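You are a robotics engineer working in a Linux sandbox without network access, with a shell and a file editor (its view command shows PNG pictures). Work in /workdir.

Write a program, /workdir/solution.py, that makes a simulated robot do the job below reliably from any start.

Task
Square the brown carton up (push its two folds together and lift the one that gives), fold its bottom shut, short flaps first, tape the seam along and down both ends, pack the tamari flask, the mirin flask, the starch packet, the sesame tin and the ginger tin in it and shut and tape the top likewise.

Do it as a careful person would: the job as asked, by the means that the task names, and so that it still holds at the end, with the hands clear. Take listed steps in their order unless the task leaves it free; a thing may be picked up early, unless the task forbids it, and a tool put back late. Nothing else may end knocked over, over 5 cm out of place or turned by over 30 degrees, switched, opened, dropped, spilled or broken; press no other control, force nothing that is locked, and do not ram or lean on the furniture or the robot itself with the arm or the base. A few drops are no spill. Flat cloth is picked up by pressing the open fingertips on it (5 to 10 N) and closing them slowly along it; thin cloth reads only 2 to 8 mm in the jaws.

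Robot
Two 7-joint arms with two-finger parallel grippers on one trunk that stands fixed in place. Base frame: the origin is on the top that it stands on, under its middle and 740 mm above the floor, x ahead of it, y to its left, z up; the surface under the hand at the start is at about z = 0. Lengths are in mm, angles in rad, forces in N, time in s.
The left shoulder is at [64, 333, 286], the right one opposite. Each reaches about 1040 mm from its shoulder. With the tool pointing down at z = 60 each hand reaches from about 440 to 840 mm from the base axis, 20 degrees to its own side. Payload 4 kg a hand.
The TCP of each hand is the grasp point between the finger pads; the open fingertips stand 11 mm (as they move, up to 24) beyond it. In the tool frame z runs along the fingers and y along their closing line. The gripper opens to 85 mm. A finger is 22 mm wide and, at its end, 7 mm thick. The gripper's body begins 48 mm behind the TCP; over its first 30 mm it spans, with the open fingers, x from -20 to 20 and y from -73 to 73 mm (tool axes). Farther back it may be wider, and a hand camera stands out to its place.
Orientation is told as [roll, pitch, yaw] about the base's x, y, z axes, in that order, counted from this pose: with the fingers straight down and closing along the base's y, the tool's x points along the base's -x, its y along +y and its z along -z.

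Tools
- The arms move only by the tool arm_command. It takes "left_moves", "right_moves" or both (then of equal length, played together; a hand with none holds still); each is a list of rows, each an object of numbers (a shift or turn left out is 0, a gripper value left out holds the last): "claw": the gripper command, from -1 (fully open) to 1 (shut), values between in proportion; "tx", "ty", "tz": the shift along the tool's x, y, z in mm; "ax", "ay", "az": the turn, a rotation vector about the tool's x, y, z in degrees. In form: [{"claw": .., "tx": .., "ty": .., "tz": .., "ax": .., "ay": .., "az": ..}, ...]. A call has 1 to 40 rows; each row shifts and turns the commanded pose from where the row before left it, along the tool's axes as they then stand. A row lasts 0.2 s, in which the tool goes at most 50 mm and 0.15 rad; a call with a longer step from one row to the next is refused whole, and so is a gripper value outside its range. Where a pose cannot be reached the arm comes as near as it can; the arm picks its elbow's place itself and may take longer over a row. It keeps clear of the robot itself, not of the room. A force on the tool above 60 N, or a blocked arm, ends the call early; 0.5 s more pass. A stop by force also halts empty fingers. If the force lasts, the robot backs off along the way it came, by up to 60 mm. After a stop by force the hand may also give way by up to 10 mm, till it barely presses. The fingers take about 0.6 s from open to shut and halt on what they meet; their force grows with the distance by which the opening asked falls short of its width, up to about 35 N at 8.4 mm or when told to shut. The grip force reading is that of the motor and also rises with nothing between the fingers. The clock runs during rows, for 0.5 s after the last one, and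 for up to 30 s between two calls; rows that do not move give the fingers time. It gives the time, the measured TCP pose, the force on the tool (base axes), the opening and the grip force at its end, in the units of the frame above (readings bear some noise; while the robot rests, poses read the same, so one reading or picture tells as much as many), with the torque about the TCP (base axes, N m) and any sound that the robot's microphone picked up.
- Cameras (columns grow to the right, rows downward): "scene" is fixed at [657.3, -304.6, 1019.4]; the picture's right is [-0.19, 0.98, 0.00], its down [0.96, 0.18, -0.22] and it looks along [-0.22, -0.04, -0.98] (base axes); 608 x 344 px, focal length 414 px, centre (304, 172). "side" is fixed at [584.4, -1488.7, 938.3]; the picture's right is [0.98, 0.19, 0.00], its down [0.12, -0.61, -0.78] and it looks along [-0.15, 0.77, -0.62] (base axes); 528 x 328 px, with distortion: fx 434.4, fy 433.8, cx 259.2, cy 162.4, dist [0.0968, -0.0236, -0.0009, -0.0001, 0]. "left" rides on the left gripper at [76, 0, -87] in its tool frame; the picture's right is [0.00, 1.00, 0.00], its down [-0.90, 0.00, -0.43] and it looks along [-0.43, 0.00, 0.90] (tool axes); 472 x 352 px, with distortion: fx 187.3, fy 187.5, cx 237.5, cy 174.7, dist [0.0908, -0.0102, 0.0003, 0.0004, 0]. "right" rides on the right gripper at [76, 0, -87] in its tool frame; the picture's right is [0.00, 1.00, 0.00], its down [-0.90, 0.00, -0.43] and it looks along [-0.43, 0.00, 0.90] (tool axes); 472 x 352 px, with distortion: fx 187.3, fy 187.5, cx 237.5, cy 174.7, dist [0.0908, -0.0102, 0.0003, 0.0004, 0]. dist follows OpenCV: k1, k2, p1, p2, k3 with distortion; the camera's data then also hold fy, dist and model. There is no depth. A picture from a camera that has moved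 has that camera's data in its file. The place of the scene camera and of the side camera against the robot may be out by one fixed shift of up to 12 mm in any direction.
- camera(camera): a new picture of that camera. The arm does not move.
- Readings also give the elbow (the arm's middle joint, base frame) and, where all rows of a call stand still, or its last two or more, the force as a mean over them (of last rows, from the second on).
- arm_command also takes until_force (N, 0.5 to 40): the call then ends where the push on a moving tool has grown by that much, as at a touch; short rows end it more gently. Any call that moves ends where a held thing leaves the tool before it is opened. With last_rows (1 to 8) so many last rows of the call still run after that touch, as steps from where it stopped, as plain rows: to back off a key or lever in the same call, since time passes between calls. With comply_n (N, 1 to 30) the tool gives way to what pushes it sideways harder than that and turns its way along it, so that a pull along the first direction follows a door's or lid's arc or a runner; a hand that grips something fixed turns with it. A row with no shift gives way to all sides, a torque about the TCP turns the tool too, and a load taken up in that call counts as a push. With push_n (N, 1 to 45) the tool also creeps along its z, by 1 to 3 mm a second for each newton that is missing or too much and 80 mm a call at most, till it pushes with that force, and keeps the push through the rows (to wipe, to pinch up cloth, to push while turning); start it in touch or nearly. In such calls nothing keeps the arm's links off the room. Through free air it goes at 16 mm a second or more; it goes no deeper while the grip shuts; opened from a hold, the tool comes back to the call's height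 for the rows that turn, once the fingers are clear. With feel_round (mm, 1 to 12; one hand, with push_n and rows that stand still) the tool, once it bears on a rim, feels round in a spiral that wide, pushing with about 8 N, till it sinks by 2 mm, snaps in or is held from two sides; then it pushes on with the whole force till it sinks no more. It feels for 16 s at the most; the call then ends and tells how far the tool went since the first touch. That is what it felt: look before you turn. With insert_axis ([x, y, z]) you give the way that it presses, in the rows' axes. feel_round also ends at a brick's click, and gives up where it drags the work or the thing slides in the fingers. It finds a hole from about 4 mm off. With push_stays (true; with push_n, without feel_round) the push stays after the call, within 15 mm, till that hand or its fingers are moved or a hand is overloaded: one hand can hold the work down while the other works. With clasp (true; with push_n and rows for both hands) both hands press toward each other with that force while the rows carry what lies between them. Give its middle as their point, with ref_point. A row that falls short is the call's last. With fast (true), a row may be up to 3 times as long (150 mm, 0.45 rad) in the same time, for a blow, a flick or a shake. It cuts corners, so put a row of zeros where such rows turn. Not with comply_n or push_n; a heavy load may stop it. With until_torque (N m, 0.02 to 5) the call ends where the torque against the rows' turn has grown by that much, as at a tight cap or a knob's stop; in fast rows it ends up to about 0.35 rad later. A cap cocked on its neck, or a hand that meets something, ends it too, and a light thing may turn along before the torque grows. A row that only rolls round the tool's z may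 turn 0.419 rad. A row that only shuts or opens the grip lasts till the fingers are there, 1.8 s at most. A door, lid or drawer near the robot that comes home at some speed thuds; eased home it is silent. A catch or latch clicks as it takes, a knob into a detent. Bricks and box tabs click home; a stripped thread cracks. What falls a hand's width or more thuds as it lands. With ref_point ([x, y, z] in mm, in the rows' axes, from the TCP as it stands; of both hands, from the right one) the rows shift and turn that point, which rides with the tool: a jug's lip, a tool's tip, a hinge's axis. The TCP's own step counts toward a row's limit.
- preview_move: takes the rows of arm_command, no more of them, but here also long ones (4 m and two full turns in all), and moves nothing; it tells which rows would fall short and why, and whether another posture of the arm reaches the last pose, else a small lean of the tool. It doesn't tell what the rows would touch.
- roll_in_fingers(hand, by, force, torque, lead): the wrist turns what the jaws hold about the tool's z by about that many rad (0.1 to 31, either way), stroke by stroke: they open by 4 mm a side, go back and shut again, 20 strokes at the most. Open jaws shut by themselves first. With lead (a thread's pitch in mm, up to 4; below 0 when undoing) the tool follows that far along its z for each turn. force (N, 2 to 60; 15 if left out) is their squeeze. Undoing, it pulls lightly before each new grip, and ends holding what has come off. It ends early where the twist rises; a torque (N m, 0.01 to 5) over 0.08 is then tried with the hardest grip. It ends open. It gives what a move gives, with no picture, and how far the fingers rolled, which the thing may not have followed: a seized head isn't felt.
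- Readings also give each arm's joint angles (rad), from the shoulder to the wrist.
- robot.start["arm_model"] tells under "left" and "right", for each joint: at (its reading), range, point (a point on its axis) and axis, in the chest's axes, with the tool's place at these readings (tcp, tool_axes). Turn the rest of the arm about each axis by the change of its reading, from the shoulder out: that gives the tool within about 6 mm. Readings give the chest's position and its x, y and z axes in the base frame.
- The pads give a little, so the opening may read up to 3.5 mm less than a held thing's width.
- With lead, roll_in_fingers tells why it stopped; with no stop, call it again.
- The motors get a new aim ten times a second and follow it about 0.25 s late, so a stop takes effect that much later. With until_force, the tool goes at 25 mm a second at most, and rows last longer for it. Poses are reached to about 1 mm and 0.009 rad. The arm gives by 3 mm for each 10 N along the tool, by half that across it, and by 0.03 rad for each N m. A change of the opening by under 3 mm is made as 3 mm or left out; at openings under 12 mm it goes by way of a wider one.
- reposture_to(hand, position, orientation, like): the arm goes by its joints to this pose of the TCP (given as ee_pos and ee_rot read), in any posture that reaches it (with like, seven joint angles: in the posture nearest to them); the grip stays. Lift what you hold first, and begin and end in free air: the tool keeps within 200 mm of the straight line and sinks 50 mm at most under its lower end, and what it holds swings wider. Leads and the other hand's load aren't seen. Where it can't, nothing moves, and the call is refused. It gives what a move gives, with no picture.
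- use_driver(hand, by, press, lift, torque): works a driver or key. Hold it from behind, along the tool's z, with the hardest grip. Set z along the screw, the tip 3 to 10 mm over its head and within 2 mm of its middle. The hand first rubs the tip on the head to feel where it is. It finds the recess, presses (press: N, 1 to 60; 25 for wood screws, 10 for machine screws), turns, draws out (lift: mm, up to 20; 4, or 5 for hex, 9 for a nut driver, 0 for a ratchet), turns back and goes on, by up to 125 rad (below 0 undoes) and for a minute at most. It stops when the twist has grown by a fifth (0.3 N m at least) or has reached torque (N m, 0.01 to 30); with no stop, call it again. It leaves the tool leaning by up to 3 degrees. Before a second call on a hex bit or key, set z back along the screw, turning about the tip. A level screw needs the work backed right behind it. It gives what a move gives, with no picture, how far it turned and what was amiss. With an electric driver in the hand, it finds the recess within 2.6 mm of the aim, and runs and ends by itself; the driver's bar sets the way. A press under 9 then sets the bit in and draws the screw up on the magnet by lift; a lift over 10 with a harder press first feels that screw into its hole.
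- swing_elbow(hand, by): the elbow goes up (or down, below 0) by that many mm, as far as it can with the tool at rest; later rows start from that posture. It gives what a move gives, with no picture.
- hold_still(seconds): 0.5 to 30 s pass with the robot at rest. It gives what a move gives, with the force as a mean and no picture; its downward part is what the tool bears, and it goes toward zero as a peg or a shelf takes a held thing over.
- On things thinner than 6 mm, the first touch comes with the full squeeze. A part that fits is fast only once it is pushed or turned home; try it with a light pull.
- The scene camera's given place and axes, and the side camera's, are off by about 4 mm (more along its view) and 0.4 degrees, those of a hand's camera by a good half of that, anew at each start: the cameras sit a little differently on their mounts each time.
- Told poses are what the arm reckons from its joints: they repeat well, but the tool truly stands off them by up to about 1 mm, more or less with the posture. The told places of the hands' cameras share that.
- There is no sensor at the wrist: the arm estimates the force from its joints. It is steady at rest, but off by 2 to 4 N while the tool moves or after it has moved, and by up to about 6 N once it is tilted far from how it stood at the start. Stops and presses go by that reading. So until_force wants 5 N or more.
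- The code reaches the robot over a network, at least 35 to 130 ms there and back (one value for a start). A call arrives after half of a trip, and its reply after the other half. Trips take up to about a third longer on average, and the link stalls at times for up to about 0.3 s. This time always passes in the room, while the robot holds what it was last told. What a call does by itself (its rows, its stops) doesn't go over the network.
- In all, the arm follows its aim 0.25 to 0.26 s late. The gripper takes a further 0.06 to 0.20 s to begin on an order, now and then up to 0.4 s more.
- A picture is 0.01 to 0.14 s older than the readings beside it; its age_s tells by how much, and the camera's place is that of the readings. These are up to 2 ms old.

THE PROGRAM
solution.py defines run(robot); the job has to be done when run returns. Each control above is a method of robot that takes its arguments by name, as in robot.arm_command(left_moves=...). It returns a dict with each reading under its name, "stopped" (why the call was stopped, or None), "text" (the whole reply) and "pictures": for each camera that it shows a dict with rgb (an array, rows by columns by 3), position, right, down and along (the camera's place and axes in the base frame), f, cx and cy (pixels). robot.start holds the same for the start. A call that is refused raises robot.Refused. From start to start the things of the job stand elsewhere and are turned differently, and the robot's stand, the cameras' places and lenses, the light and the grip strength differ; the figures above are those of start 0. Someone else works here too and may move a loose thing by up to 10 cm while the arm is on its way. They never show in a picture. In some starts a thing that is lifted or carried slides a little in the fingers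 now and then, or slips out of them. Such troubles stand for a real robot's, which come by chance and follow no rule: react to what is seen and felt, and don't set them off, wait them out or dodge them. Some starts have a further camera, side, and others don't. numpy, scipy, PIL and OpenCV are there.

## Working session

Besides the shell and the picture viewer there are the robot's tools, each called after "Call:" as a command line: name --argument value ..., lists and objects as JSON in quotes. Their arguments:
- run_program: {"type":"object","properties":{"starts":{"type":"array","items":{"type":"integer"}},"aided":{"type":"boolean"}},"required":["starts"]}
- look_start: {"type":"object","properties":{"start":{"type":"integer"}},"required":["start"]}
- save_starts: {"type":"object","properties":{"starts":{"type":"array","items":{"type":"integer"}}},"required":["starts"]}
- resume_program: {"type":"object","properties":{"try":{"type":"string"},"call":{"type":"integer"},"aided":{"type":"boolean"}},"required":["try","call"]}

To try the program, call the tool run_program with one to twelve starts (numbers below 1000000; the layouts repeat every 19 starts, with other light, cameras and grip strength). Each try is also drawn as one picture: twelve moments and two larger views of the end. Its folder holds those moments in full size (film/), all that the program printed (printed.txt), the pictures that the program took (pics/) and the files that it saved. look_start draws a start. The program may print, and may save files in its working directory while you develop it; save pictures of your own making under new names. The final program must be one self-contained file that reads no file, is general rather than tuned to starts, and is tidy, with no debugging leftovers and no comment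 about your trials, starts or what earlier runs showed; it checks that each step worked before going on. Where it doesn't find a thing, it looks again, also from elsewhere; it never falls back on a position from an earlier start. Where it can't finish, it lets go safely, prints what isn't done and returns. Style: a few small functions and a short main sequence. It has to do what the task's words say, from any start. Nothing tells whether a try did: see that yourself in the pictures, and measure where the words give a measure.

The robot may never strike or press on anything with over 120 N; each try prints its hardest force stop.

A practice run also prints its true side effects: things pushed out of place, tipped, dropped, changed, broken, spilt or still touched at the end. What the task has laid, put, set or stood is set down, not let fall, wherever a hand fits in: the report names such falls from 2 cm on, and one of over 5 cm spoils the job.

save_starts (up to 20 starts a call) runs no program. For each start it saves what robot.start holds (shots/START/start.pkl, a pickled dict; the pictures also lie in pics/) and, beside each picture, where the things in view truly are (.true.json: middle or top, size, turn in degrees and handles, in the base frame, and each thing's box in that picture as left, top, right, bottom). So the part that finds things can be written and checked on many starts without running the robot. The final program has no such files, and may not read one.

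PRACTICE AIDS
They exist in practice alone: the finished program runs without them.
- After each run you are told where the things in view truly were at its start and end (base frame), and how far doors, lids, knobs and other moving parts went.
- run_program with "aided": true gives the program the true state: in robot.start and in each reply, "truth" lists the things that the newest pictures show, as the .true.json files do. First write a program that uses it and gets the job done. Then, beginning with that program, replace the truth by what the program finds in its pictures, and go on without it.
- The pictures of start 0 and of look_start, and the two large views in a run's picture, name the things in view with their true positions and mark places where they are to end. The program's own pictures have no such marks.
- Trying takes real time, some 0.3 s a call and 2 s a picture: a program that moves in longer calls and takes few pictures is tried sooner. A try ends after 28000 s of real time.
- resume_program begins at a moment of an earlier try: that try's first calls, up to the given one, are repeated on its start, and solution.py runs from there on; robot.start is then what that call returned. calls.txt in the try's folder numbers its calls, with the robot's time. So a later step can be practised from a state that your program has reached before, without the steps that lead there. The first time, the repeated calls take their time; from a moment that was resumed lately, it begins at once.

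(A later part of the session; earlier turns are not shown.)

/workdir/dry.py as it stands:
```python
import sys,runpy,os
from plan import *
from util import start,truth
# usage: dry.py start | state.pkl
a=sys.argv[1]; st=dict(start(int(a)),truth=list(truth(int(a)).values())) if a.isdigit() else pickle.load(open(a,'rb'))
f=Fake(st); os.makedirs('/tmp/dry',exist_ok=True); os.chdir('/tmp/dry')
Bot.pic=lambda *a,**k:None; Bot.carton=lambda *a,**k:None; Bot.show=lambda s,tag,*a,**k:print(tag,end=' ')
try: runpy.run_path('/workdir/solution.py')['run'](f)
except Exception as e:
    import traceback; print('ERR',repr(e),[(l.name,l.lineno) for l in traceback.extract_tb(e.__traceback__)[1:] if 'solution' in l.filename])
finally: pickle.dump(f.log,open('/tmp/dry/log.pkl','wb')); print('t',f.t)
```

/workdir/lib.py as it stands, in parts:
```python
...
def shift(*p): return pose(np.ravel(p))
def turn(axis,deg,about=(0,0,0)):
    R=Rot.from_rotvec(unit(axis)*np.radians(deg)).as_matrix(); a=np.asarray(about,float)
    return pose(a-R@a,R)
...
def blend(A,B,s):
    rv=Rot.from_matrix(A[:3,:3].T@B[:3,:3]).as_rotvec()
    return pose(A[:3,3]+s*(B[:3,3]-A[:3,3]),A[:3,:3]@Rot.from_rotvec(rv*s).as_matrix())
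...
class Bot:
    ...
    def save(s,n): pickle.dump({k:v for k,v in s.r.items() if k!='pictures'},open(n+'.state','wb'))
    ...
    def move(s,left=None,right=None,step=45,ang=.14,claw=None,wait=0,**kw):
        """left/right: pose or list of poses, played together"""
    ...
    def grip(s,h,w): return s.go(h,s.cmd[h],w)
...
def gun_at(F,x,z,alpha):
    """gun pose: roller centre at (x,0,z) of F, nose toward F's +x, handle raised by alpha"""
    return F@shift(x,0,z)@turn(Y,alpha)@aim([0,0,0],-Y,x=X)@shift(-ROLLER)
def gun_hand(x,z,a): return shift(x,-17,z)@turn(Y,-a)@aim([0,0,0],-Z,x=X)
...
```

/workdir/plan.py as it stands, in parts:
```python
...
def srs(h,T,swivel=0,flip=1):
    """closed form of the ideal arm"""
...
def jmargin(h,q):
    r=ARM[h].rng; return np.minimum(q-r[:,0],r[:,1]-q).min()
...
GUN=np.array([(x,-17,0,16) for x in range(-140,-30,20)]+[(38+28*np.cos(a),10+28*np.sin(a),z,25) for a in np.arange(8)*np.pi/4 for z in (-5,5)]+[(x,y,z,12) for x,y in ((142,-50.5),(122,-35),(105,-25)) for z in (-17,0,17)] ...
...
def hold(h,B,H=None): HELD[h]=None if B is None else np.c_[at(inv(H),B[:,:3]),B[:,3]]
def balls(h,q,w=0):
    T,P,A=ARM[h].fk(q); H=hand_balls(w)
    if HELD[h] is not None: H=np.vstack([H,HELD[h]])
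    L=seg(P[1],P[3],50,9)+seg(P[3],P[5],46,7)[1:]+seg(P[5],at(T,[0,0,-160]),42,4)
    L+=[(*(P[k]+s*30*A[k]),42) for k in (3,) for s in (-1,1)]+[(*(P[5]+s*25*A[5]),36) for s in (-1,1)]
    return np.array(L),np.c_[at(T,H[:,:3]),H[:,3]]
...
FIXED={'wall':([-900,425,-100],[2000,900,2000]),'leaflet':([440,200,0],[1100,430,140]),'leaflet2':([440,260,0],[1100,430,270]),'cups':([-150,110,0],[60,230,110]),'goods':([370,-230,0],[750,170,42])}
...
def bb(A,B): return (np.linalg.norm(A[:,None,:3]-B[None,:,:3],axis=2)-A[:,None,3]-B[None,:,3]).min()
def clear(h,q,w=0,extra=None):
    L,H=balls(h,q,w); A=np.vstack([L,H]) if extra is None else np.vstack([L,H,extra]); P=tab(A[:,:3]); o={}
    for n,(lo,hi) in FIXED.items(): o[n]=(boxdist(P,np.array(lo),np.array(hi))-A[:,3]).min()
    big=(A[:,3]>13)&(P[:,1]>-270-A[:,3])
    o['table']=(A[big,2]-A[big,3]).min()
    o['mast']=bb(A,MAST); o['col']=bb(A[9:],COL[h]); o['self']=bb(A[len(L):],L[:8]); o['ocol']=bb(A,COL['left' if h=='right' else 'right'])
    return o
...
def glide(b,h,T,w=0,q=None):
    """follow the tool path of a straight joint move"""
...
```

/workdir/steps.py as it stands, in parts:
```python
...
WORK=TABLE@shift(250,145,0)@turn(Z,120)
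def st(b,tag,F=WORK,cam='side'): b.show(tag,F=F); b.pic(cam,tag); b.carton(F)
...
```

View /workdir/runs/035_start3/short.png

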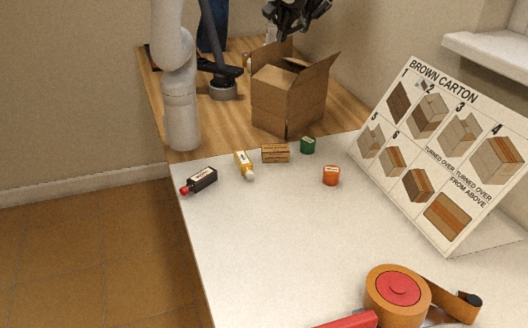

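```bash
cd /workdir; cat >> steps.py <<'EOF'
def press(F,x,y,z,psi,lean,w,cam=1):
    """lowest edge of the fingertips at x,y,z; wrist leaning away from heading psi"""
    return F@shift(x,y,z)@turn(Z,psi)@turn(Y,-lean)@aim([10*np.sign(lean),0,tip(w)],-Z,x=cam*X)
def long_flaps(b,F,z0):
    Lq=lambda x,y,z,w=0,psi=-90: press(F,x,y,z0+z,psi,35,w)
    Rq=lambda x,y,z: press(F,x,-y,z0+z,90,35,0,-1)
    glide(b,L,Lq(0,110,110)); glide(b,R,Rq(0,135,110))
    b.move(Lq(0,100,48),Rq(0,125,44)); st(b,'l0')
    arc=lambda a,r=50: (72-r*np.sin(np.radians(a))+(2+7*(a<60))*np.cos(np.radians(a)),r*np.cos(np.radians(a))+2*np.sin(np.radians(a)))
    A=np.arange(0,91,10)
    b.move([Lq(0,*arc(a)) for a in A],[Rq(0,*arc(-29+a*119/90)) for a in A],step=12,wait=2); st(b,'l1')
    b.move(Lq(0,22,-2),Rq(0,22,-2),step=12,wait=2); st(b,'l2')
EOF
cat > solution.py <<'EOF'
import sys; sys.path.insert(0,'/workdir')
from steps import *
def run(robot):
    b=Bot(robot); b.save('end')
EOF
```

```text
(no output)
```

Call:
resume_program --try "035_start3" --call 54 --aided true

```text
start 3: the program ran to its end; ended at 100 s after 0 calls; force stops 0; side effects: none; picture: runs/036_start3/film.png
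truly, at the start (base frame, mm): brown carton middle [422.0, -502.0, 2.0], turned -53.0 degrees; tamari flask middle [211.0, -491.0, 17.0], turned -105.0 degrees; brown carton inside top [389.0, -527.0, 74.0], turned -53.0 degrees; mirin flask middle [281.0, -375.0, 17.0], turned -45.0 degrees; starch packet middle [331.0, -287.0, 18.0], turned 30.0 degrees; sesame tin middle [398.0, -211.0, 19.0], turned -22.0 degrees; ginger tin middle [503.0, -323.0, 20.0], turned -163.0 degrees; brown carton left wall middle [404.0, -478.0, 8.0], turned to 2.0 degrees (shut 90.0, open 0.0); brown carton left bottom flap middle [340.0, -526.0, 8.0], turned to 0.0 degrees (shut 90.0, open 0.0); brown carton left top flap middle [468.0, -430.0, 8.0], turned to 0.0 degrees (shut 90.0, open 0.0); brown carton front bottom flap middle [355.0, -552.0, 2.0], turned to 0.0 degrees (shut 90.0, open 0.0); brown carton front top flap middle [490.0, -452.0, 2.0], turned to 0.0 degrees (shut 90.0, open 0.0); brown carton back wall middle [506.0, -614.0, 11.0], turned to 178.0 degrees (shut 90.0, open 0.0); brown carton back bottom flap middle [439.0, -664.0, 11.0], turned to 0.0 degrees (shut 90.0, open 0.0); brown carton back top flap middle [573.0, -564.0, 11.0], turned to 0.0 degrees (shut 90.0, open 0.0); brown carton right wall middle [524.0, -639.0, 4.0], turned to 2.0 degrees (shut 90.0, open 0.0)
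truly, at the end (base frame, mm): brown carton middle [214.0, -53.0, 119.0], turned -105.0 degrees; tamari flask middle [211.0, -491.0, 17.0], turned -105.0 degrees; brown carton inside top [283.0, -72.0, 161.0], turned -105.0 degrees; mirin flask middle [281.0, -375.0, 17.0], turned -45.0 degrees; starch packet middle [331.0, -287.0, 18.0], turned 30.0 degrees; sesame tin middle [398.0, -211.0, 19.0], turned -22.0 degrees; ginger tin middle [503.0, -323.0, 20.0], turned -163.0 degrees; brown carton left bottom flap middle [299.0, -8.0, 173.0], turned to 73.7 degrees (shut 90.0, open 0.0); brown carton right bottom flap middle [266.0, -140.0, 174.0], turned to 73.1 degrees (shut 90.0, open 0.0); brown carton front bottom flap middle [213.0, -53.0, 203.0], turned to -1.3 degrees (shut 90.0, open 0.0); brown carton back bottom flap middle [368.0, -99.0, 198.0], turned to -28.9 degrees (shut 90.0, open 0.0); brown carton left wall middle [309.0, 24.0, 119.0], turned to 88.1 degrees (shut 90.0, open 0.0); brown carton right wall middle [256.0, -172.0, 119.0], turned to 88.1 degrees (shut 90.0, open 0.0); brown carton back wall middle [351.0, -95.0, 119.0], turned to 91.9 degrees (shut 90.0, open 0.0); brown carton left top flap middle [309.0, 24.0, 39.0], turned to 0.0 degrees (shut 90.0, open 0.0); brown carton right top flap middle [256.0, -172.0, 39.0], turned to 0.2 degrees (shut 90.0, open 0.0)
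truly, parts that move: brown carton left wall turns from 90 (shut) to 0 (open) degrees: 2 at the start, 2 to 134.2 on the way, 88.1 at the end; brown carton left bottom flap turns from 90 (shut) to 0 (open) degrees: 0 at the start, 0 to 132.9 on the way, 73.7 at the end; brown carton left top flap turns from 90 (shut) to 0 (open) degrees: 0 at the start, 0 to 0 on the way, 0 at the end; brown carton front bottom flap turns from 90 (shut) to 0 (open) degrees: 0 at the start, -2.2 to 0 on the way, -1.3 at the end; brown carton front top flap turns from 90 (shut) to 0 (open) degrees: 0 at the start, 0 to 0.3 on the way, 0.3 at the end; brown carton back wall turns from 90 (shut) to 0 (open) degrees: 178 at the start, 45.8 to 178 on the way, 91.9 at the end; brown carton back bottom flap turns from 90 (shut) to 0 (open) degrees: 0 at the start, -31.3 to 0 on the way, -28.9 at the end; brown carton back top flap turns from 90 (shut) to 0 (open) degrees: 0 at the start, 0 to 0 on the way, 0 at the end
```

```bash
cd /workdir; cat > solution.py <<'EOF'
import sys; sys.path.insert(0,'/workdir')
from steps import *
def run(robot):
    b=Bot(robot); F=WORK@shift(2,-1,0); long_flaps(b,F,167); b.save('end')
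EOF
python dry.py runs/036_start3/end.state
```

```text
   ! 0 l.mast -22
   glide left want [0.9, 0.27, -1.05, 1.9, 0.88, 1.32, -2.01] got [1.73, 0.13, -0.03, 1.93, 0.69, 1.14, -1.81]
   ! 1 r.joint 23 [0.08, 0.69, -0.49, 1.15, -0.12, 1.81, -0.8]
   ! 2 l.mast -19; r.leaflet2 -22
l0    ! 3 l.mast -10; r.leaflet2 -23; l.arms 13; r.arms 13
l1    ! 4 l.arms 13; r.arms 13
l2 t 15.099999999999985
```

```bash
cd /workdir; cat > t2.py <<'EOF'
from steps import *
import itertools
F=WORK; FIXED.pop('goods'); z0=167
def opts(h,s,keys):
    o=[]
    for psi,lean,cam,x in itertools.product(range(0,360,30),(10,20,30,40),(1,-1),(0,)):
        if s*np.sin(np.radians(psi))>.1: continue
        m=(999,''); B=[]
        for y,z in keys:
            T=press(F,x,s*y,z0+z,psi,lean,0,cam); q=srs(h,T,0)
            if q is None: m=(-99,''); break
            c=clear(h,q,0); c.pop('table'); c['joint']=jmargin(h,q)*200; k=min(c,key=c.get); m=min(m,(c[k],k)); B.append(np.vstack(balls(h,q,0)))
        if m[0]>15: o.append((m,(psi,lean,cam),B))
    return o
A=opts(L,1,[(95,48),(50,42),(22,0)]); B=opts(R,-1,[(120,44),(55,45),(22,0)])
res=[]
for a in A:
    for c in B:
        d=min(bb(p,q) for p,q in zip(a[2],c[2])); res.append((round(min(d,a[0][0],c[0][0])),round(d),a[1],round(a[0][0]),a[0][1],c[1],round(c[0][0]),c[0][1]))
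seen=set()
for r in sorted(res,reverse=True):
    if r[2] in seen: continue
    seen.add(r[2]); print(r)
    if len(seen)>16: break
EOF
python t2.py
```

```text
(23, 23, (210, 30, -1), 27, 'joint', (30, 40, -1), 43, 'leaflet2')
(20, 20, (240, 40, -1), 33, 'joint', (30, 40, 1), 43, 'leaflet2')
(20, 20, (180, 40, 1), 48, 'joint', (30, 40, -1), 43, 'leaflet2')
(20, 20, (180, 40, -1), 48, 'joint', (60, 40, 1), 25, 'leaflet2')
(19, 23, (210, 40, 1), 19, 'joint', (30, 40, -1), 43, 'leaflet2')
(19, 23, (210, 40, -1), 19, 'joint', (30, 40, 1), 43, 'leaflet2')
(19, 19, (240, 40, 1), 33, 'joint', (30, 40, -1), 43, 'leaflet2')
(19, 19, (240, 30, -1), 60, 'mast', (30, 40, 1), 43, 'leaflet2')
(19, 19, (210, 30, 1), 55, 'joint', (60, 40, -1), 25, 'leaflet2')
(19, 19, (180, 30, 1), 74, 'wall', (60, 40, -1), 25, 'leaflet2')
(19, 19, (180, 30, -1), 74, 'wall', (60, 40, -1), 25, 'leaflet2')
(19, 19, (180, 20, 1), 88, 'wall', (60, 40, -1), 25, 'leaflet2')
(19, 19, (180, 20, -1), 88, 'wall', (60, 40, -1), 25, 'leaflet2')
(18, 18, (240, 20, -1), 79, 'mast', (30, 40, -1), 43, 'leaflet2')
(18, 18, (0, 10, 1), 81, 'joint', (60, 40, -1), 25, 'leaflet2')
(18, 18, (0, 10, -1), 94, 'wall', (60, 40, -1), 25, 'leaflet2')
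(17, 17, (330, 30, 1), 65, 'mast', (60, 40, -1), 25, 'leaflet2')
```

```bash
cd /workdir; cat > t2.py <<'EOF'
from steps import *
import itertools
F=WORK; FIXED.pop('goods'); H=gun_hand(-55,-3.5,39); hold(R,GUN,H)
def score(h,T,s,w):
    q=srs(h,T,s)
    if q is None: return -99,None,'reach'
    c=clear(h,q,w); c.pop('table'); c['joint']=jmargin(h,q)*200; k=min(c,key=c.get); return c[k],q,k
G={}
for sw in (0,25,45):
  for top in (170,104):
    row=[]
    for x,z,a in ((125,top-55,85),(116,top+12,85),(60,top+12,80),(20,top+12,75),(-40,top+12,60),(-104,top+12,40),(-116,top-55,38),(-120,top-60,60)):
        c,q,k=score(R,gun_at(F,x,z,a)@H,np.radians(sw),22); row.append('%d %s'%(c,k))
        if sw==25 and q is not None: G.setdefault(top,[]).append(np.vstack(balls(R,q,22)))
    print(sw,top,row)
res=[]
for psi,lean,cam,x in itertools.product(range(180,361,20),(0,15,25,35,45),(1,-1),(-55,)):
    if 250<psi<290: continue
    m=(999,''); d=np.full(8,999.)
    for top in (170,104):
        c,q,k=score(L,press(F,x,0,top,psi,lean,65,cam),0,65); m=min(m,(c,k))
        if q is None: break
        B=np.vstack(balls(L,q,65)); d=np.minimum(d,[bb(B,g) for g in G[top]])
    res.append((round(min(m[0],d[:4].min())),psi,lean,cam,round(m[0]),m[1],d.round()))
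for r in sorted(res,key=lambda r:-r[0])[:20]: print(*r)
EOF
python t2.py
```

```text
0 170 ['7 wall', '14 joint', '25 joint', '28 joint', '27 joint', '23 joint', '45 self', '55 joint']
0 104 ['6 wall', '15 wall', '54 joint', '59 joint', '62 joint', '46 self', '71 self', '76 self']
25 170 ['13 wall', '21 wall', '57 joint', '63 joint', '63 joint', '48 joint', '48 self', '79 self']
25 104 ['12 wall', '21 wall', '87 joint', '94 joint', '97 joint', '52 self', '68 self', '82 self']
45 170 ['16 wall', '24 wall', '73 joint', '81 joint', '85 joint', '62 self', '50 self', '88 self']
45 104 ['15 wall', '24 wall', '102 joint', '101 leaflet2', '115 joint', '56 self', '65 self', '83 self']
20 300 45 1 28 mast [ 48.  48.  54.  20. -45. -21. -33. -36.]
20 300 45 -1 28 mast [ 48.  48.  54.  20. -15. -21. -33. -36.]
19 300 35 1 59 mast [ 48.  50.  58.  19. -33. -20. -29. -31.]
19 300 35 -1 59 mast [ 48.  50.  58.  19. -40. -20. -29. -31.]
18 300 25 -1 91 mast [ 50.  52.  57.  18. -37. -20. -21. -39.]
16 300 15 -1 95 wall [ 48.  49.  55.  16. -54. -17. -10. -28.]
14 320 15 -1 94 wall [ 23.  23.  61.  14. -52. -24.   3. -21.]
7 320 25 1 92 mast [  7.   8.  36.  10. -35. -34.  -8. -31.]
7 320 25 -1 92 mast [  7.   8.  36.  23. -37. -34.  -8. -31.]
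6 300 25 1 91 mast [ 50.  52.  55.   6. -36. -20. -21. -40.]
1 340 15 -1 94 wall [  1.   3.  50.   8. -49. -29. -25. -27.]
-6 240 25 -1 94 wall [ 94.  84.  25.  -6. -40.  -8.  11. -18.]
-8 240 35 -1 69 joint [ 95.  88.  31.  -8. -28.  -7.  18. -12.]
-9 240 35 1 69 joint [ 91.  88.  25.  -9. -37.  -7.  18. -13.]
-9 240 45 1 40 joint [ 89.  79.  30.  -9. -27.  -6.  23.  -7.]
-9 240 45 -1 41 joint [ 89.  79.  30.  -9. -14.  -6.  23.  -7.]
-11 320 35 1 53 ocol [-11.  -9.   8.  20. -32. -29. -23. -35.]
-11 320 35 -1 53 ocol [-11.  -9.   8.  20. -39. -29. -23. -35.]
-12 220 45 -1 -11 joint [ 52.  49.   7. -12. -29.  -1.  30.   4.]
-12 320 15 1 94 wall [ 23.  23.  33. -12. -52. -24.   6. -21.]
```

```bash
cd /workdir; cat > t2.py <<'EOF'
from steps import *
import itertools
F=WORK; FIXED.pop('goods'); z0=167
def opts(h,s,keys,psis,x=0):
    o=[]
    for psi,lean,cam in itertools.product(psis,(10,15,20,25,30,40),(1,-1)):
        m=(999,''); B=[]
        for y,z in keys:
            T=press(F,x,s*y,z0+z,psi,lean,0,cam); q=srs(h,T,0)
            if q is None: m=(-99,''); break
            c=clear(h,q,0); c.pop('table'); c['joint']=jmargin(h,q)*200; k=min(c,key=c.get); m=min(m,(c[k],k)); A=np.vstack(balls(h,q,0)); B.append(A[A[:,3]>9])
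        if m[0]>15: o.append((m,(psi,lean,cam),B))
    return o
for x in (0,-40):
  A=opts(L,1,[(95,48),(50,42),(22,0)],(300,),x); B=opts(R,-1,[(120,44),(55,45),(22,0)],(0,30,45,60,90,120,150,180),x)
  res=[]
  for a in A:
    for c in B:
        d=min(bb(p,q) for p,q in zip(a[2],c[2])); res.append((round(min(d,a[0][0],c[0][0])),round(d),a[1],round(a[0][0]),a[0][1],c[1],round(c[0][0]),c[0][1]))
  for r in sorted(res,reverse=True)[:8]: print(x,r)
EOF
python t2.py
```

```text
0 (29, 32, (300, 30, -1), 29, 'mast', (45, 40, -1), 30, 'leaflet2')
0 (29, 29, (300, 25, -1), 51, 'mast', (45, 40, -1), 30, 'leaflet2')
0 (26, 26, (300, 30, -1), 29, 'mast', (60, 30, -1), 32, 'leaflet2')
0 (26, 26, (300, 20, -1), 73, 'mast', (45, 40, -1), 30, 'leaflet2')
0 (25, 38, (300, 30, -1), 29, 'mast', (60, 40, -1), 25, 'leaflet2')
0 (25, 35, (300, 25, -1), 51, 'mast', (60, 40, -1), 25, 'leaflet2')
0 (25, 30, (300, 20, -1), 73, 'mast', (60, 40, -1), 25, 'leaflet2')
0 (25, 27, (300, 30, 1), 29, 'mast', (60, 40, -1), 25, 'leaflet2')
-40 (35, 35, (300, 25, -1), 46, 'mast', (60, 40, -1), 41, 'leaflet2')
-40 (30, 30, (300, 20, -1), 66, 'mast', (60, 40, -1), 41, 'leaflet2')
-40 (29, 29, (300, 25, -1), 46, 'mast', (45, 40, -1), 56, 'leaflet2')
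-40 (27, 38, (300, 30, -1), 27, 'mast', (60, 40, -1), 41, 'leaflet2')
-40 (27, 32, (300, 30, -1), 27, 'mast', (45, 40, -1), 56, 'leaflet2')
-40 (27, 28, (300, 30, 1), 27, 'mast', (60, 40, -1), 41, 'leaflet2')
-40 (26, 26, (300, 30, -1), 27, 'mast', (60, 30, -1), 50, 'leaflet2')
-40 (26, 26, (300, 20, -1), 66, 'mast', (45, 40, -1), 56, 'leaflet2')
```

```bash
cd /workdir; python - <<'EOF'
s=open('steps.py').read()
s=s[:s.index('def long_flaps')]
s+='''def long_flaps(b,F,z0):
    Lq=lambda x,y,z,w=0: press(F,x,y,z0+z,300,25,w,-1)
    Rq=lambda x,y,z: press(F,x,-y,z0+z,60,35,0,-1)
    glide(b,L,Lq(-40,90,100)); glide(b,R,Rq(-40,120,90))
    b.move(Lq(-40,95,48),Rq(-40,120,44)); st(b,'l0')
    arc=lambda a,r=50: (72-r*np.sin(np.radians(a))+5*np.cos(np.radians(a)),r*np.cos(np.radians(a))+2*np.sin(np.radians(a)))
    A=np.arange(0,91,10)
    b.move([Lq(-40,*arc(a)) for a in A],[Rq(-40,*arc(-29+a*119/90)) for a in A],step=12,wait=2); st(b,'l1')
    b.move(Lq(-40,22,2),Rq(40,25,0),step=15,wait=2); st(b,'l2')
    b.go(L,Lq(-55,0,2,65),65,step=8,wait=2); st(b,'l3')
    b.go(L,Lq(-55,0,-3,65),step=8,wait=2); b.go(R,Rq(40,45,80)); st(b,'l4')
'''
open('steps.py','w').write(s)
EOF
python dry.py runs/036_start3/end.state
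```

```text
   ! 0 l.arms -10
   glide left want [1.58, 0.38, 0.0, 1.53, 0.43, 1.38, 1.19] got [1.35, 0.4, -0.33, 1.52, 0.54, 1.43, 1.08]
   glide right want [0.12, 0.43, 0.0, 1.58, -0.47, 1.54, -0.8] got [-0.09, 0.45, -0.32, 1.57, -0.37, 1.49, -0.91]
l0    ! 4 l.arms 11; r.arms 11
l1    ! 5 l.arms 15; r.arms 15
l2 l3 l4 t 23.899999999999963
```

```bash
cd /workdir; sed -i 's/    glide(b,L,Lq(-40,90,100)); glide(b,R,Rq(-40,120,90))/    glide(b,R,Rq(-40,120,100)); glide(b,L,Lq(-40,90,100))/' steps.py; python dry.py runs/036_start3/end.state
```

```text
   glide right want [0.12, 0.42, 0.0, 1.56, -0.47, 1.57, -0.81] got [-0.09, 0.44, -0.32, 1.55, -0.37, 1.52, -0.92]
   glide left want [1.58, 0.38, 0.0, 1.53, 0.43, 1.38, 1.19] got [1.35, 0.4, -0.33, 1.52, 0.54, 1.43, 1.08]
l0    ! 4 l.arms 11; r.arms 11
l1    ! 5 l.arms 15; r.arms 15
l2 l3 l4 t 23.699999999999964
```

Call:
resume_program --try "035_start3" --call 54 --aided true

```text
start 3: the program ran to its end; ended at 125 s after 14 calls; force stops 2, the hardest at 78 N; side effects: none; picture: runs/037_start3/film.png
truly, at the start (base frame, mm): brown carton middle [422.0, -502.0, 2.0], turned -53.0 degrees; tamari flask middle [211.0, -491.0, 17.0], turned -105.0 degrees; brown carton inside top [389.0, -527.0, 74.0], turned -53.0 degrees; mirin flask middle [281.0, -375.0, 17.0], turned -45.0 degrees; starch packet middle [331.0, -287.0, 18.0], turned 30.0 degrees; sesame tin middle [398.0, -211.0, 19.0], turned -22.0 degrees; ginger tin middle [503.0, -323.0, 20.0], turned -163.0 degrees; brown carton left wall middle [404.0, -478.0, 8.0], turned to 2.0 degrees (shut 90.0, open 0.0); brown carton left bottom flap middle [340.0, -526.0, 8.0], turned to 0.0 degrees (shut 90.0, open 0.0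); brown carton left top flap middle [468.0, -430.0, 8.0], turned to 0.0 degrees (shut 90.0, open 0.0); brown carton front bottom flap middle [355.0, -552.0, 2.0], turned to 0.0 degrees (shut 90.0, open 0.0); brown carton front top flap middle [490.0, -452.0, 2.0], turned to 0.0 degrees (shut 90.0, open 0.0); brown carton back wall middle [506.0, -614.0, 11.0], turned to 178.0 degrees (shut 90.0, open 0.0); brown carton back bottom flap middle [439.0, -664.0, 11.0], turned to 0.0 degrees (shut 90.0, open 0.0); brown carton back top flap middle [573.0, -564.0, 11.0], turned to 0.0 degrees (shut 90.0, open 0.0); brown carton right wall middle [524.0, -639.0, 4.0], turned to 2.0 degrees (shut 90.0, open 0.0)
truly, at the end (base frame, mm): brown carton middle [322.0, -107.0, 119.0], turned -72.0 degrees; tamari flask middle [211.0, -491.0, 17.0], turned -105.0 degrees; brown carton inside top [390.0, -84.0, 161.0], turned -72.0 degrees; mirin flask middle [281.0, -375.0, 17.0], turned -45.0 degrees; starch packet middle [331.0, -287.0, 18.0], turned 30.0 degrees; sesame tin middle [400.0, -214.0, 19.0], turned -25.0 degrees; ginger tin middle [503.0, -323.0, 20.0], turned -163.0 degrees; brown carton front bottom flap middle [322.0, -106.0, 203.0], turned to 0.4 degrees (shut 90.0, open 0.0); brown carton left bottom flap middle [368.0, -23.0, 173.0], turned to 73.7 degrees (shut 90.0, open 0.0); brown carton back bottom flap middle [460.0, -67.0, 202.0], turned to 0.5 degrees (shut 90.0, open 0.0); brown carton right bottom flap middle [413.0, -151.0, 173.0], turned to 73.1 degrees (shut 90.0, open 0.0); brown carton front top flap middle [318.0, -108.0, 35.0], turned to -5.9 degrees (shut 90.0, open 0.0); brown carton left wall middle [359.0, 10.0, 119.0], turned to 87.6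 degrees (shut 90.0, open 0.0); brown carton right wall middle [423.0, -183.0, 119.0], turned to 87.6 degrees (shut 90.0, open 0.0); brown carton back wall middle [460.0, -67.0, 119.0], turned to 92.4 degrees (shut 90.0, open 0.0); brown carton right top flap middle [422.0, -183.0, 39.0], turned to 0.9 degrees (shut 90.0, open 0.0)
truly, parts that move: brown carton left wall turns from 90 (shut) to 0 (open) degrees: 2 at the start, 2 to 90 on the way, 87.6 at the end; brown carton left bottom flap turns from 90 (shut) to 0 (open) degrees: 0 at the start, 0 to 75.4 on the way, 73.7 at the end; brown carton left top flap turns from 90 (shut) to 0 (open) degrees: 0 at the start, 0 to 0 on the way, 0 at the end; brown carton front bottom flap turns from 90 (shut) to 0 (open) degrees: 0 at the start, -1.3 to 11.6 on the way, 0.4 at the end; brown carton front top flap turns from 90 (shut) to 0 (open) degrees: 0 at the start, -20.5 to 1.6 on the way, -5.9 at the end; brown carton back wall turns from 90 (shut) to 0 (open) degrees: 178 at the start, 90 to 178 on the way, 92.4 at the end; brown carton back bottom flap turns from 90 (shut) to 0 (open) degrees: 0 at the start, -39 to 12.1 on the way, 0.5 at the end; brown carton back top flap turns from 90 (shut) to 0 (open) degrees: 0 at the start, -5.5 to 1 on the way, -5.5 at the end
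   glide right want [0.12, 0.42, 0.0, 1.56, -0.47, 1.57, -0.81] got [-0.11, 0.45, -0.35, 1.55, -0.36, 1.52, -0.93]
   glide left want [1.58, 0.38, 0.0, 1.53, 0.43, 1.38, 1.19] got [1.36, 0.4, -0.32, 1.52, 0.54, 1.43, 1.09]
[115] l0: L p[-38.7  95.  240.4] e0.5/0.2 F[0.9 0.8 1.3] w0.0 R p[ -40.5 -127.7  238.4] e3.0/0.5 F[ 0.9 -5.2  8.4] w0.0
   carton [  3.5  76.8 119. ] [200.0, 96.0, 4.0] yaw -105.0 tilt 90  bbf=-39 btf=-6 bw=92 fbf=3 ftf=2 lbf=74 lw=88 rbf=73 rw=88
[118] l1: L p[-42.1  78.9 233.4] e0.0/0.0 F[ 1.4  4.1 -0.4] w0.0 R p[-41.7 -79.4 254.3] e0.0/0.0 F[-2.8 -4.5  7.9] w0.0 stopped in row 9 (right hand): the force on the tool passed its limit at 66 N (the readings are from after the stop); the commande
   carton [  3.9  67.6 120. ] [200.0, 96.0, 4.0] yaw -107.0 tilt 90  bbf=10 bw=90 fbf=10 ftf=-1 lbf=74 lw=90 rbf=74 rtf=0 rw=90
[119] l2: L p[-42.4  73.2 229.4] e0.0/0.0 F[0.5 2.5 0.4] w0.0 R p[-21.6 -84.6 255.1] e0.0/0.0 F[-0.4 -4.8  8.5] w0.0 stopped in row 4 (right hand): the force on the tool passed its limit at 78 N (the readings are from after the stop); the commande
   carton [  4.9  63.8 119. ] [200.0, 96.0, 4.0] yaw -99.0 tilt 90  bbf=11 bw=90 fbf=8 ftf=-0 lbf=74 lw=90 rbf=74 rtf=0 rw=90
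[122] l3: L p[-57.3  20.2 196.6] e24.8/2.5 F[ 3.6 33.2 22.2] w79.6 R p[ -16.8 -111.   256.6] e26.9/5.1 F[  2.9 -28.4  11.8] w0.0
   carton [-20.9  28.9 115. ] [200.0, 96.0, 4.0] yaw -86.0 tilt 90  bbf=12 bw=90 fbf=11 ftf=-20 lbf=75 lw=90 rbf=74 rtf=1 rw=90
[124] l4: L p[-52.4  -4.4 183.4] e1.8/0.2 F[-0.3 -0.8 -0.1] w66.8 R p[ 32.7 -52.3 266.9] e0.0/0.0 F[-0.8 -0.2  0.1] w0.0 stopped in row 2 (left hand): the held thing left the tool; the commanded pose is now the measured one
   carton [-20.6 -49.7 119. ] [200.0, 96.0, 4.0] yaw -72.0 tilt 90  bbf=0 bw=92 fbf=0 ftf=-6 lbf=74 lw=88 rbf=73 rtf=1 rw=88
```

```bash
cd /workdir; python - <<'EOF'
s=open('steps.py').read()
s=s[:s.index('def long_flaps')]
s+='''def must(ok):
    if not ok: raise RuntimeError('stopped')
def arc(a,r=50): return 72-r*np.sin(np.radians(a))+5*np.cos(np.radians(a)),r*np.cos(np.radians(a))+2*np.sin(np.radians(a))
def long_flaps(b,F,z0,a0=-29):
    Lq=lambda x,y,z,w=0: press(F,x,y,z0+z,300,25,w,-1)
    Rq=lambda x,y,z: press(F,x,-y,z0+z,50,35,0,1)
    Rh=lambda z: press(F,0,-25,z0+z,90,15,85,1)
    glide(b,L,Lq(-50,100,100)); b.grip(R,85); glide(b,R,Rh(90),85)
    must(b.move([Lq(-50,100,48)]*2,[Rh(25),Rh(-12)],step=20)); st(b,'l0')
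    must(b.go(L,[Lq(-50,*arc(a,45)) for a in range(0,91,10)],step=12,wait=2)); st(b,'l1')
    must(b.go(R,[Rh(20),Rh(90)],step=20)); b.go(R,Rq(20,125,90),0); must(b.go(R,Rq(20,125,44))); st(b,'l2')
    must(b.go(R,[Rq(20,*arc(a)) for a in np.linspace(a0,90,12)]+[Rq(35,25,0)],step=12,wait=2)); st(b,'l3')
    b.go(L,Lq(-55,0,2,65),65,step=8,wait=2); st(b,'l4')
    b.go(L,Lq(-55,0,-3,65),step=8,wait=2); b.go(R,Rq(40,45,80)); st(b,'l5')
'''
open('steps.py','w').write(s)
EOF
python dry.py runs/036_start3/end.state
```

```text
   ! 0 l.arms 1
   glide right want [0.63, 0.25, 0.0, 1.73, -0.21, 1.33, 2.32] got [-0.09, 0.42, -1.01, 1.71, 0.11, 1.31, 1.95]
l0    ! 5 l.arms 9
l1    ! 6 r.arms 4
l2 l3 l4    ! 12 r.arms 20
l5 t 39.90000000000002
```

```bash
cd /workdir; python - <<'EOF'
s=open('steps.py').read()
s=s.replace("Rh=lambda z: press(F,0,-25,z0+z,90,15,85,1)","Rh=lambda z: press(F,0,-35-max(0,z-20)*.4,z0+z,90,18,85,1)")
s=s.replace("glide(b,L,Lq(-50,100,100)); b.grip(R,85); glide(b,R,Rh(90),85)","b.move(shift(F[:3,1]*70)@b.cmd[L],b.cmd[R],claw={R:85}); glide(b,R,Rh(90),85); glide(b,L,Lq(-60,100,100))")
s=s.replace("Lq(-50,","Lq(-60,").replace("arc(a,45)","arc(a,40)")
open('steps.py','w').write(s)
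EOF
python dry.py runs/036_start3/end.state
```

```text
   glide right want [0.53, 0.33, 0.0, 1.63, -0.23, 1.41, 2.41] got [-0.14, 0.54, -1.05, 1.61, 0.18, 1.39, 1.96]
   ! 3 l.arms -9
l0 l1    ! 7 r.arms 18
l2 l3 l4    ! 13 r.arms 20
l5 t 42.20000000000003
```

```bash
cd /workdir; python - <<'EOF'
s=open('steps.py').read()
s=s.replace("b.move(shift(F[:3,1]*70)@b.cmd[L],b.cmd[R],claw={R:85}); glide(b,R,Rh(90),85); glide(b,L,Lq(-60,100,100))","b.move(shift(F[:3,1]*60)@b.cmd[L],shift(F[:3,1]*-80)@b.cmd[R],claw={R:85}); glide(b,L,Lq(-60,100,100)); glide(b,R,Rh(90),85)")
open('steps.py','w').write(s)
EOF
python dry.py runs/036_start3/end.state
```

```text
   glide right want [0.53, 0.33, 0.0, 1.63, -0.23, 1.41, 2.41] got [-0.21, 0.64, -1.25, 1.6, 0.31, 1.42, 1.82]
l0 l1    ! 7 r.arms 18
l2 l3 l4    ! 13 r.arms 20
l5 t 41.800000000000026
```

Call:
resume_program --try "035_start3" --call 54 --aided true

```text
start 3: the program ran to its end; ended at 144 s after 20 calls; force stops 0; side effects: none; picture: runs/038_start3/film.png
truly, at the start (base frame, mm): brown carton middle [422.0, -502.0, 2.0], turned -53.0 degrees; tamari flask middle [211.0, -491.0, 17.0], turned -105.0 degrees; brown carton inside top [389.0, -527.0, 74.0], turned -53.0 degrees; mirin flask middle [281.0, -375.0, 17.0], turned -45.0 degrees; starch packet middle [331.0, -287.0, 18.0], turned 30.0 degrees; sesame tin middle [398.0, -211.0, 19.0], turned -22.0 degrees; ginger tin middle [503.0, -323.0, 20.0], turned -163.0 degrees; brown carton left wall middle [404.0, -478.0, 8.0], turned to 2.0 degrees (shut 90.0, open 0.0); brown carton left bottom flap middle [340.0, -526.0, 8.0], turned to 0.0 degrees (shut 90.0, open 0.0); brown carton left top flap middle [468.0, -430.0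, 8.0], turned to 0.0 degrees (shut 90.0, open 0.0); brown carton front bottom flap middle [355.0, -552.0, 2.0], turned to 0.0 degrees (shut 90.0, open 0.0); brown carton front top flap middle [490.0, -452.0, 2.0], turned to 0.0 degrees (shut 90.0, open 0.0); brown carton back wall middle [506.0, -614.0, 11.0], turned to 178.0 degrees (shut 90.0, open 0.0); brown carton back bottom flap middle [439.0, -664.0, 11.0], turned to 0.0 degrees (shut 90.0, open 0.0); brown carton back top flap middle [573.0, -564.0, 11.0], turned to 0.0 degrees (shut 90.0, open 0.0); brown carton right wall middle [524.0, -639.0, 4.0], turned to 2.0 degrees (shut 90.0, open 0.0)
truly, at the end (base frame, mm): brown carton middle [280.0, -74.0, 119.0], turned -79.0 degrees; tamari flask middle [211.0, -491.0, 17.0], turned -105.0 degrees; brown carton inside top [351.0, -60.0, 161.0], turned -79.0 degrees; mirin flask middle [281.0, -375.0, 17.0], turned -45.0 degrees; starch packet middle [331.0, -287.0, 18.0], turned 30.0 degrees; sesame tin middle [398.0, -211.0, 19.0], turned -22.0 degrees; ginger tin middle [503.0, -323.0, 20.0], turned -163.0 degrees; brown carton front bottom flap middle [281.0, -74.0, 203.0], turned to 1.2 degrees (shut 90.0, open 0.0); brown carton right bottom flap middle [365.0, -130.0, 174.0], turned to 72.9 degrees (shut 90.0, open 0.0); brown carton left bottom flap middle [337.0, 2.0, 168.0], turned to 81.6 degrees (shut 90.0, open 0.0); brown carton back bottom flap middle [439.0, -50.0, 198.0], turned to -28.8 degrees (shut 90.0, open 0.0); brown carton right wall middle [371.0, -163.0, 119.0], turned to 87.3 degrees (shut 90.0, open 0.0); brown carton front top flap middle [280.0, -74.0, 35.0], turned to -0.3 degrees (shut 90.0, open 0.0); brown carton back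 wall middle [422.0, -53.0, 119.0], turned to 92.7 degrees (shut 90.0, open 0.0); brown carton left wall middle [332.0, 37.0, 119.0], turned to 87.3 degrees (shut 90.0, open 0.0); brown carton right top flap middle [370.0, -163.0, 39.0], turned to 0.2 degrees (shut 90.0, open 0.0)
truly, parts that move: brown carton left wall turns from 90 (shut) to 0 (open) degrees: 2 at the start, 2 to 88.1 on the way, 87.3 at the end; brown carton left bottom flap turns from 90 (shut) to 0 (open) degrees: 0 at the start, 0 to 98.8 on the way, 81.6 at the end; brown carton left top flap turns from 90 (shut) to 0 (open) degrees: 0 at the start, 0 to 0 on the way, 0 at the end; brown carton front bottom flap turns from 90 (shut) to 0 (open) degrees: 0 at the start, -1.3 to 2.2 on the way, 1.2 at the end; brown carton front top flap turns from 90 (shut) to 0 (open) degrees: 0 at the start, -0.3 to 0.6 on the way, -0.3 at the end; brown carton back wall turns from 90 (shut) to 0 (open) degrees: 178 at the start, 91.9 to 178 on the way, 92.7 at the end; brown carton back bottom flap turns from 90 (shut) to 0 (open) degrees: 0 at the start, -28.9 to 0 on the way, -28.8 at the end; brown carton back top flap turns from 90 (shut) to 0 (open) degrees: 0 at the start, 0 to 3 on the way, 3 at the end
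   glide right want [0.53, 0.33, 0.0, 1.63, -0.23, 1.41, 2.41] got [-0.23, 0.66, -1.3, 1.6, 0.33, 1.44, 1.8]
[127] l0: L p[-58.   99.7 241.2] e0.6/0.3 F[-0.  -0.6  0.3] w0.0 R p[  1.  -29.9 170.1] e2.8/0.5 F[-0.2 -0.6  2.6] w85.2
   carton [  3.4  69.5 119. ] [200.0, 96.0, 4.0] yaw -105.0 tilt 90  bbf=-29 btf=0 bw=92 fbf=-1 ftf=1 lbf=99 lw=88 rbf=99 rw=88
[130] l1: L p[-58.8  32.3 194.7] e0.5/0.3 F[-1.7  1.7  1.6] w0.0 R p[  1.1 -30.3 170. ] e2.7/0.4 F[-0.2 -1.7  2.4] w85.2
   carton [-10.4  24.4 119. ] [200.0, 96.0, 4.0] yaw -89.0 tilt 90  bbf=-29 btf=3 bw=93 fbf=2 ftf=-0 lbf=98 lw=87 rbf=99 rw=87
[135] l2: L p[-58.8  32.1 194.7] e0.4/0.3 F[-0.5  0.4  1. ] w0.0 R p[  18.  -130.2  238. ] e1.8/0.5 F[-1.4 -0.8  1. ] w0.0
   carton [-10.2  23.5 119. ] [200.0, 96.0, 4.0] yaw -88.0 tilt 90  bbf=-29 bw=93 fbf=1 ftf=-0 lbf=81 lw=87 rbf=73 rtf=0 rw=87
[139] l3: L p[-58.7  32.1 194.7] e0.3/0.3 F[-0.5  0.5  1. ] w0.0 R p[ 33.  -30.2 194.7] e2.5/0.5 F[-2.1 -0.2  1. ] w0.0
   carton [  2.5  22.7 119. ] [200.0, 96.0, 4.0] yaw -90.0 tilt 90  bbf=-29 bw=93 fbf=1 ftf=-0 lbf=82 ltf=0 lw=87 rbf=73 rw=87
[141] l4: L p[-51.8  -2.9 188.8] e0.4/0.3 F[ 0.2 -0.6  0.7] w65.2 R p[ 32.9 -30.2 194.7] e2.6/0.5 F[-2.2 -0.2  1.1] w0.0
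   carton [  0.4  -0.6 119. ] [200.0, 96.0, 4.0] yaw -79.0 tilt 90  bbf=-29 bw=93 fbf=1 ftf=-0 lbf=82 ltf=0 lw=87 rbf=73 rw=87
[143] l5: L p[-51.8  -2.6 184. ] e0.5/0.3 F[-0.8 -0.7  1.3] w65.2 R p[ 37.1 -49.9 275. ] e3.1/0.3 F[-0.8 -1.4  0.3] w0.0
   carton [  0.4  -0.6 119. ] [200.0, 96.0, 4.0] yaw -79.0 tilt 90  bbf=-29 bw=93 fbf=1 ftf=-0 lbf=82 lw=87 rbf=73 rtf=0 rw=87
```

```bash
cd /workdir; python - <<'EOF'
s=open('steps.py').read()
s=s[:s.index('def arc(')]
s+='''def tilt(psi,lean,cam=1): return turn(Z,psi)@turn(Y,-lean)@aim([0,0,0],-Z,x=cam*X)
def touch(F,O,P,n=Z,w=0):
    """fingertips, turned as O, against the plane through P with normal n"""
    k=np.abs(np.asarray(n)@O[:3,:3]); return F@shift(np.asarray(P)+np.asarray(n)*(10*k[0]+(w/2+6)*k[1]))@O@shift(0,0,-tip(w))
def onflap(F,O,side,z0,x,a,r,off=0):
    s,c=np.sin(np.radians(a)),np.cos(np.radians(a)); n=np.array([0,side*c,s])
    return touch(F,O,np.array([x,side*(72-r*s),z0+r*c])+(2+off)*n,n)
def long_flaps(b,F,z0,a0=-29):
    OL=tilt(240,40,-1); OH=tilt(300,25,-1); OR=tilt(50,35,1)
    Rh=lambda z: touch(F,tilt(90,18),[0,-35-max(0,z-20)*.4,z0+z],w=85)
    b.move(shift(F[:3,1]*60)@b.cmd[L],shift(F[:3,1]*-80)@b.cmd[R],claw={R:85}); glide(b,L,onflap(F,OL,1,z0,0,0,110,20)); glide(b,R,Rh(90),85)
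    must(b.move([onflap(F,OL,1,z0,0,0,62,15)]*2,[Rh(25),Rh(-28)],step=20)); st(b,'l0')
    must(b.go(L,[onflap(F,OL,1,z0,0,a,62-a/4) for a in range(0,31,10)],step=8,wait=2)); st(b,'l1')
    must(b.go(L,[onflap(F,OL,1,z0,0,a,62-a/4) for a in range(40,91,10)],step=12,wait=2)); st(b,'l2')
    must(b.go(R,[Rh(20),Rh(90)],step=20)); b.go(R,onflap(F,OR,-1,z0,20,a0,120,40),0)
    must(b.go(L,[onflap(F,blend(OL,OH,s),1,z0,-40*s,90,40) for s in (.25,.5,.75,1)]+[onflap(F,OH,1,z0,-40,90,40,-6)],step=8,wait=2)); st(b,'l3')
    must(b.go(R,[onflap(F,OR,-1,z0,20,a0,55,15)]+[onflap(F,OR,-1,z0,20,a,52-a/20) for a in np.linspace(a0,90,12)]+[onflap(F,OR,-1,z0,35,90,47,-3)],step=12,wait=2)); st(b,'l4')
    b.go(L,touch(F,OH,[-55,0,z0+2],w=65),65,step=8,wait=2); st(b,'l5')
    b.go(L,touch(F,OH,[-55,0,z0-3],w=65),step=8,wait=2); b.go(R,touch(F,OR,[40,-45,z0+80])); st(b,'l6')
'''
open('steps.py','w').write(s)
EOF
python dry.py runs/036_start3/end.state
```

```text
   glide right want [0.52, 0.35, 0.0, 1.61, -0.22, 1.42, 2.42] got [-0.21, 0.66, -1.25, 1.58, 0.32, 1.44, 1.82]
   ! 5 l.joint 19 [1.59, 0.01, -0.09, 2.34, 1.1, 0.6, 1.36]
l0    ! 6 l.joint 19 [1.58, 0.02, -0.07, 2.34, 1.1, 0.58, 1.38]
l1    ! 7 l.joint 13 [1.47, 0.19, 0.07, 2.4, 1.69, 0.37, 0.94]
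l2    ! 9 r.leaflet2 9
   ! 10 l.joint 21 [1.53, 0.22, 0.08, 2.32, 1.37, 0.45, 1.1]
l3    ! 11 r.leaflet2 12
l4 l5 l6 t 47.7000000000001
```

```bash
cd /workdir; sed -i 's/OL=tilt(240,40,-1); OH=tilt(300,25,-1); OR=tilt(50,35,1)/OL=tilt(245,35,-1); OH=tilt(300,25,-1); OR=tilt(40,35,1)/' steps.py; python dry.py runs/036_start3/end.state
```

```text
   glide right want [0.52, 0.35, 0.0, 1.61, -0.22, 1.42, 2.42] got [-0.21, 0.66, -1.25, 1.58, 0.32, 1.44, 1.82]
l0 l1    ! 7 l.arms 24; l.joint 24 [1.47, 0.2, 0.07, 2.29, 1.17, 0.4, 1.39]
l2    ! 8 r.arms 18
   ! 9 r.leaflet2 9
l3    ! 11 r.leaflet2 11
l4 l5    ! 14 r.arms 20
l6 t 48.1000000000001
```

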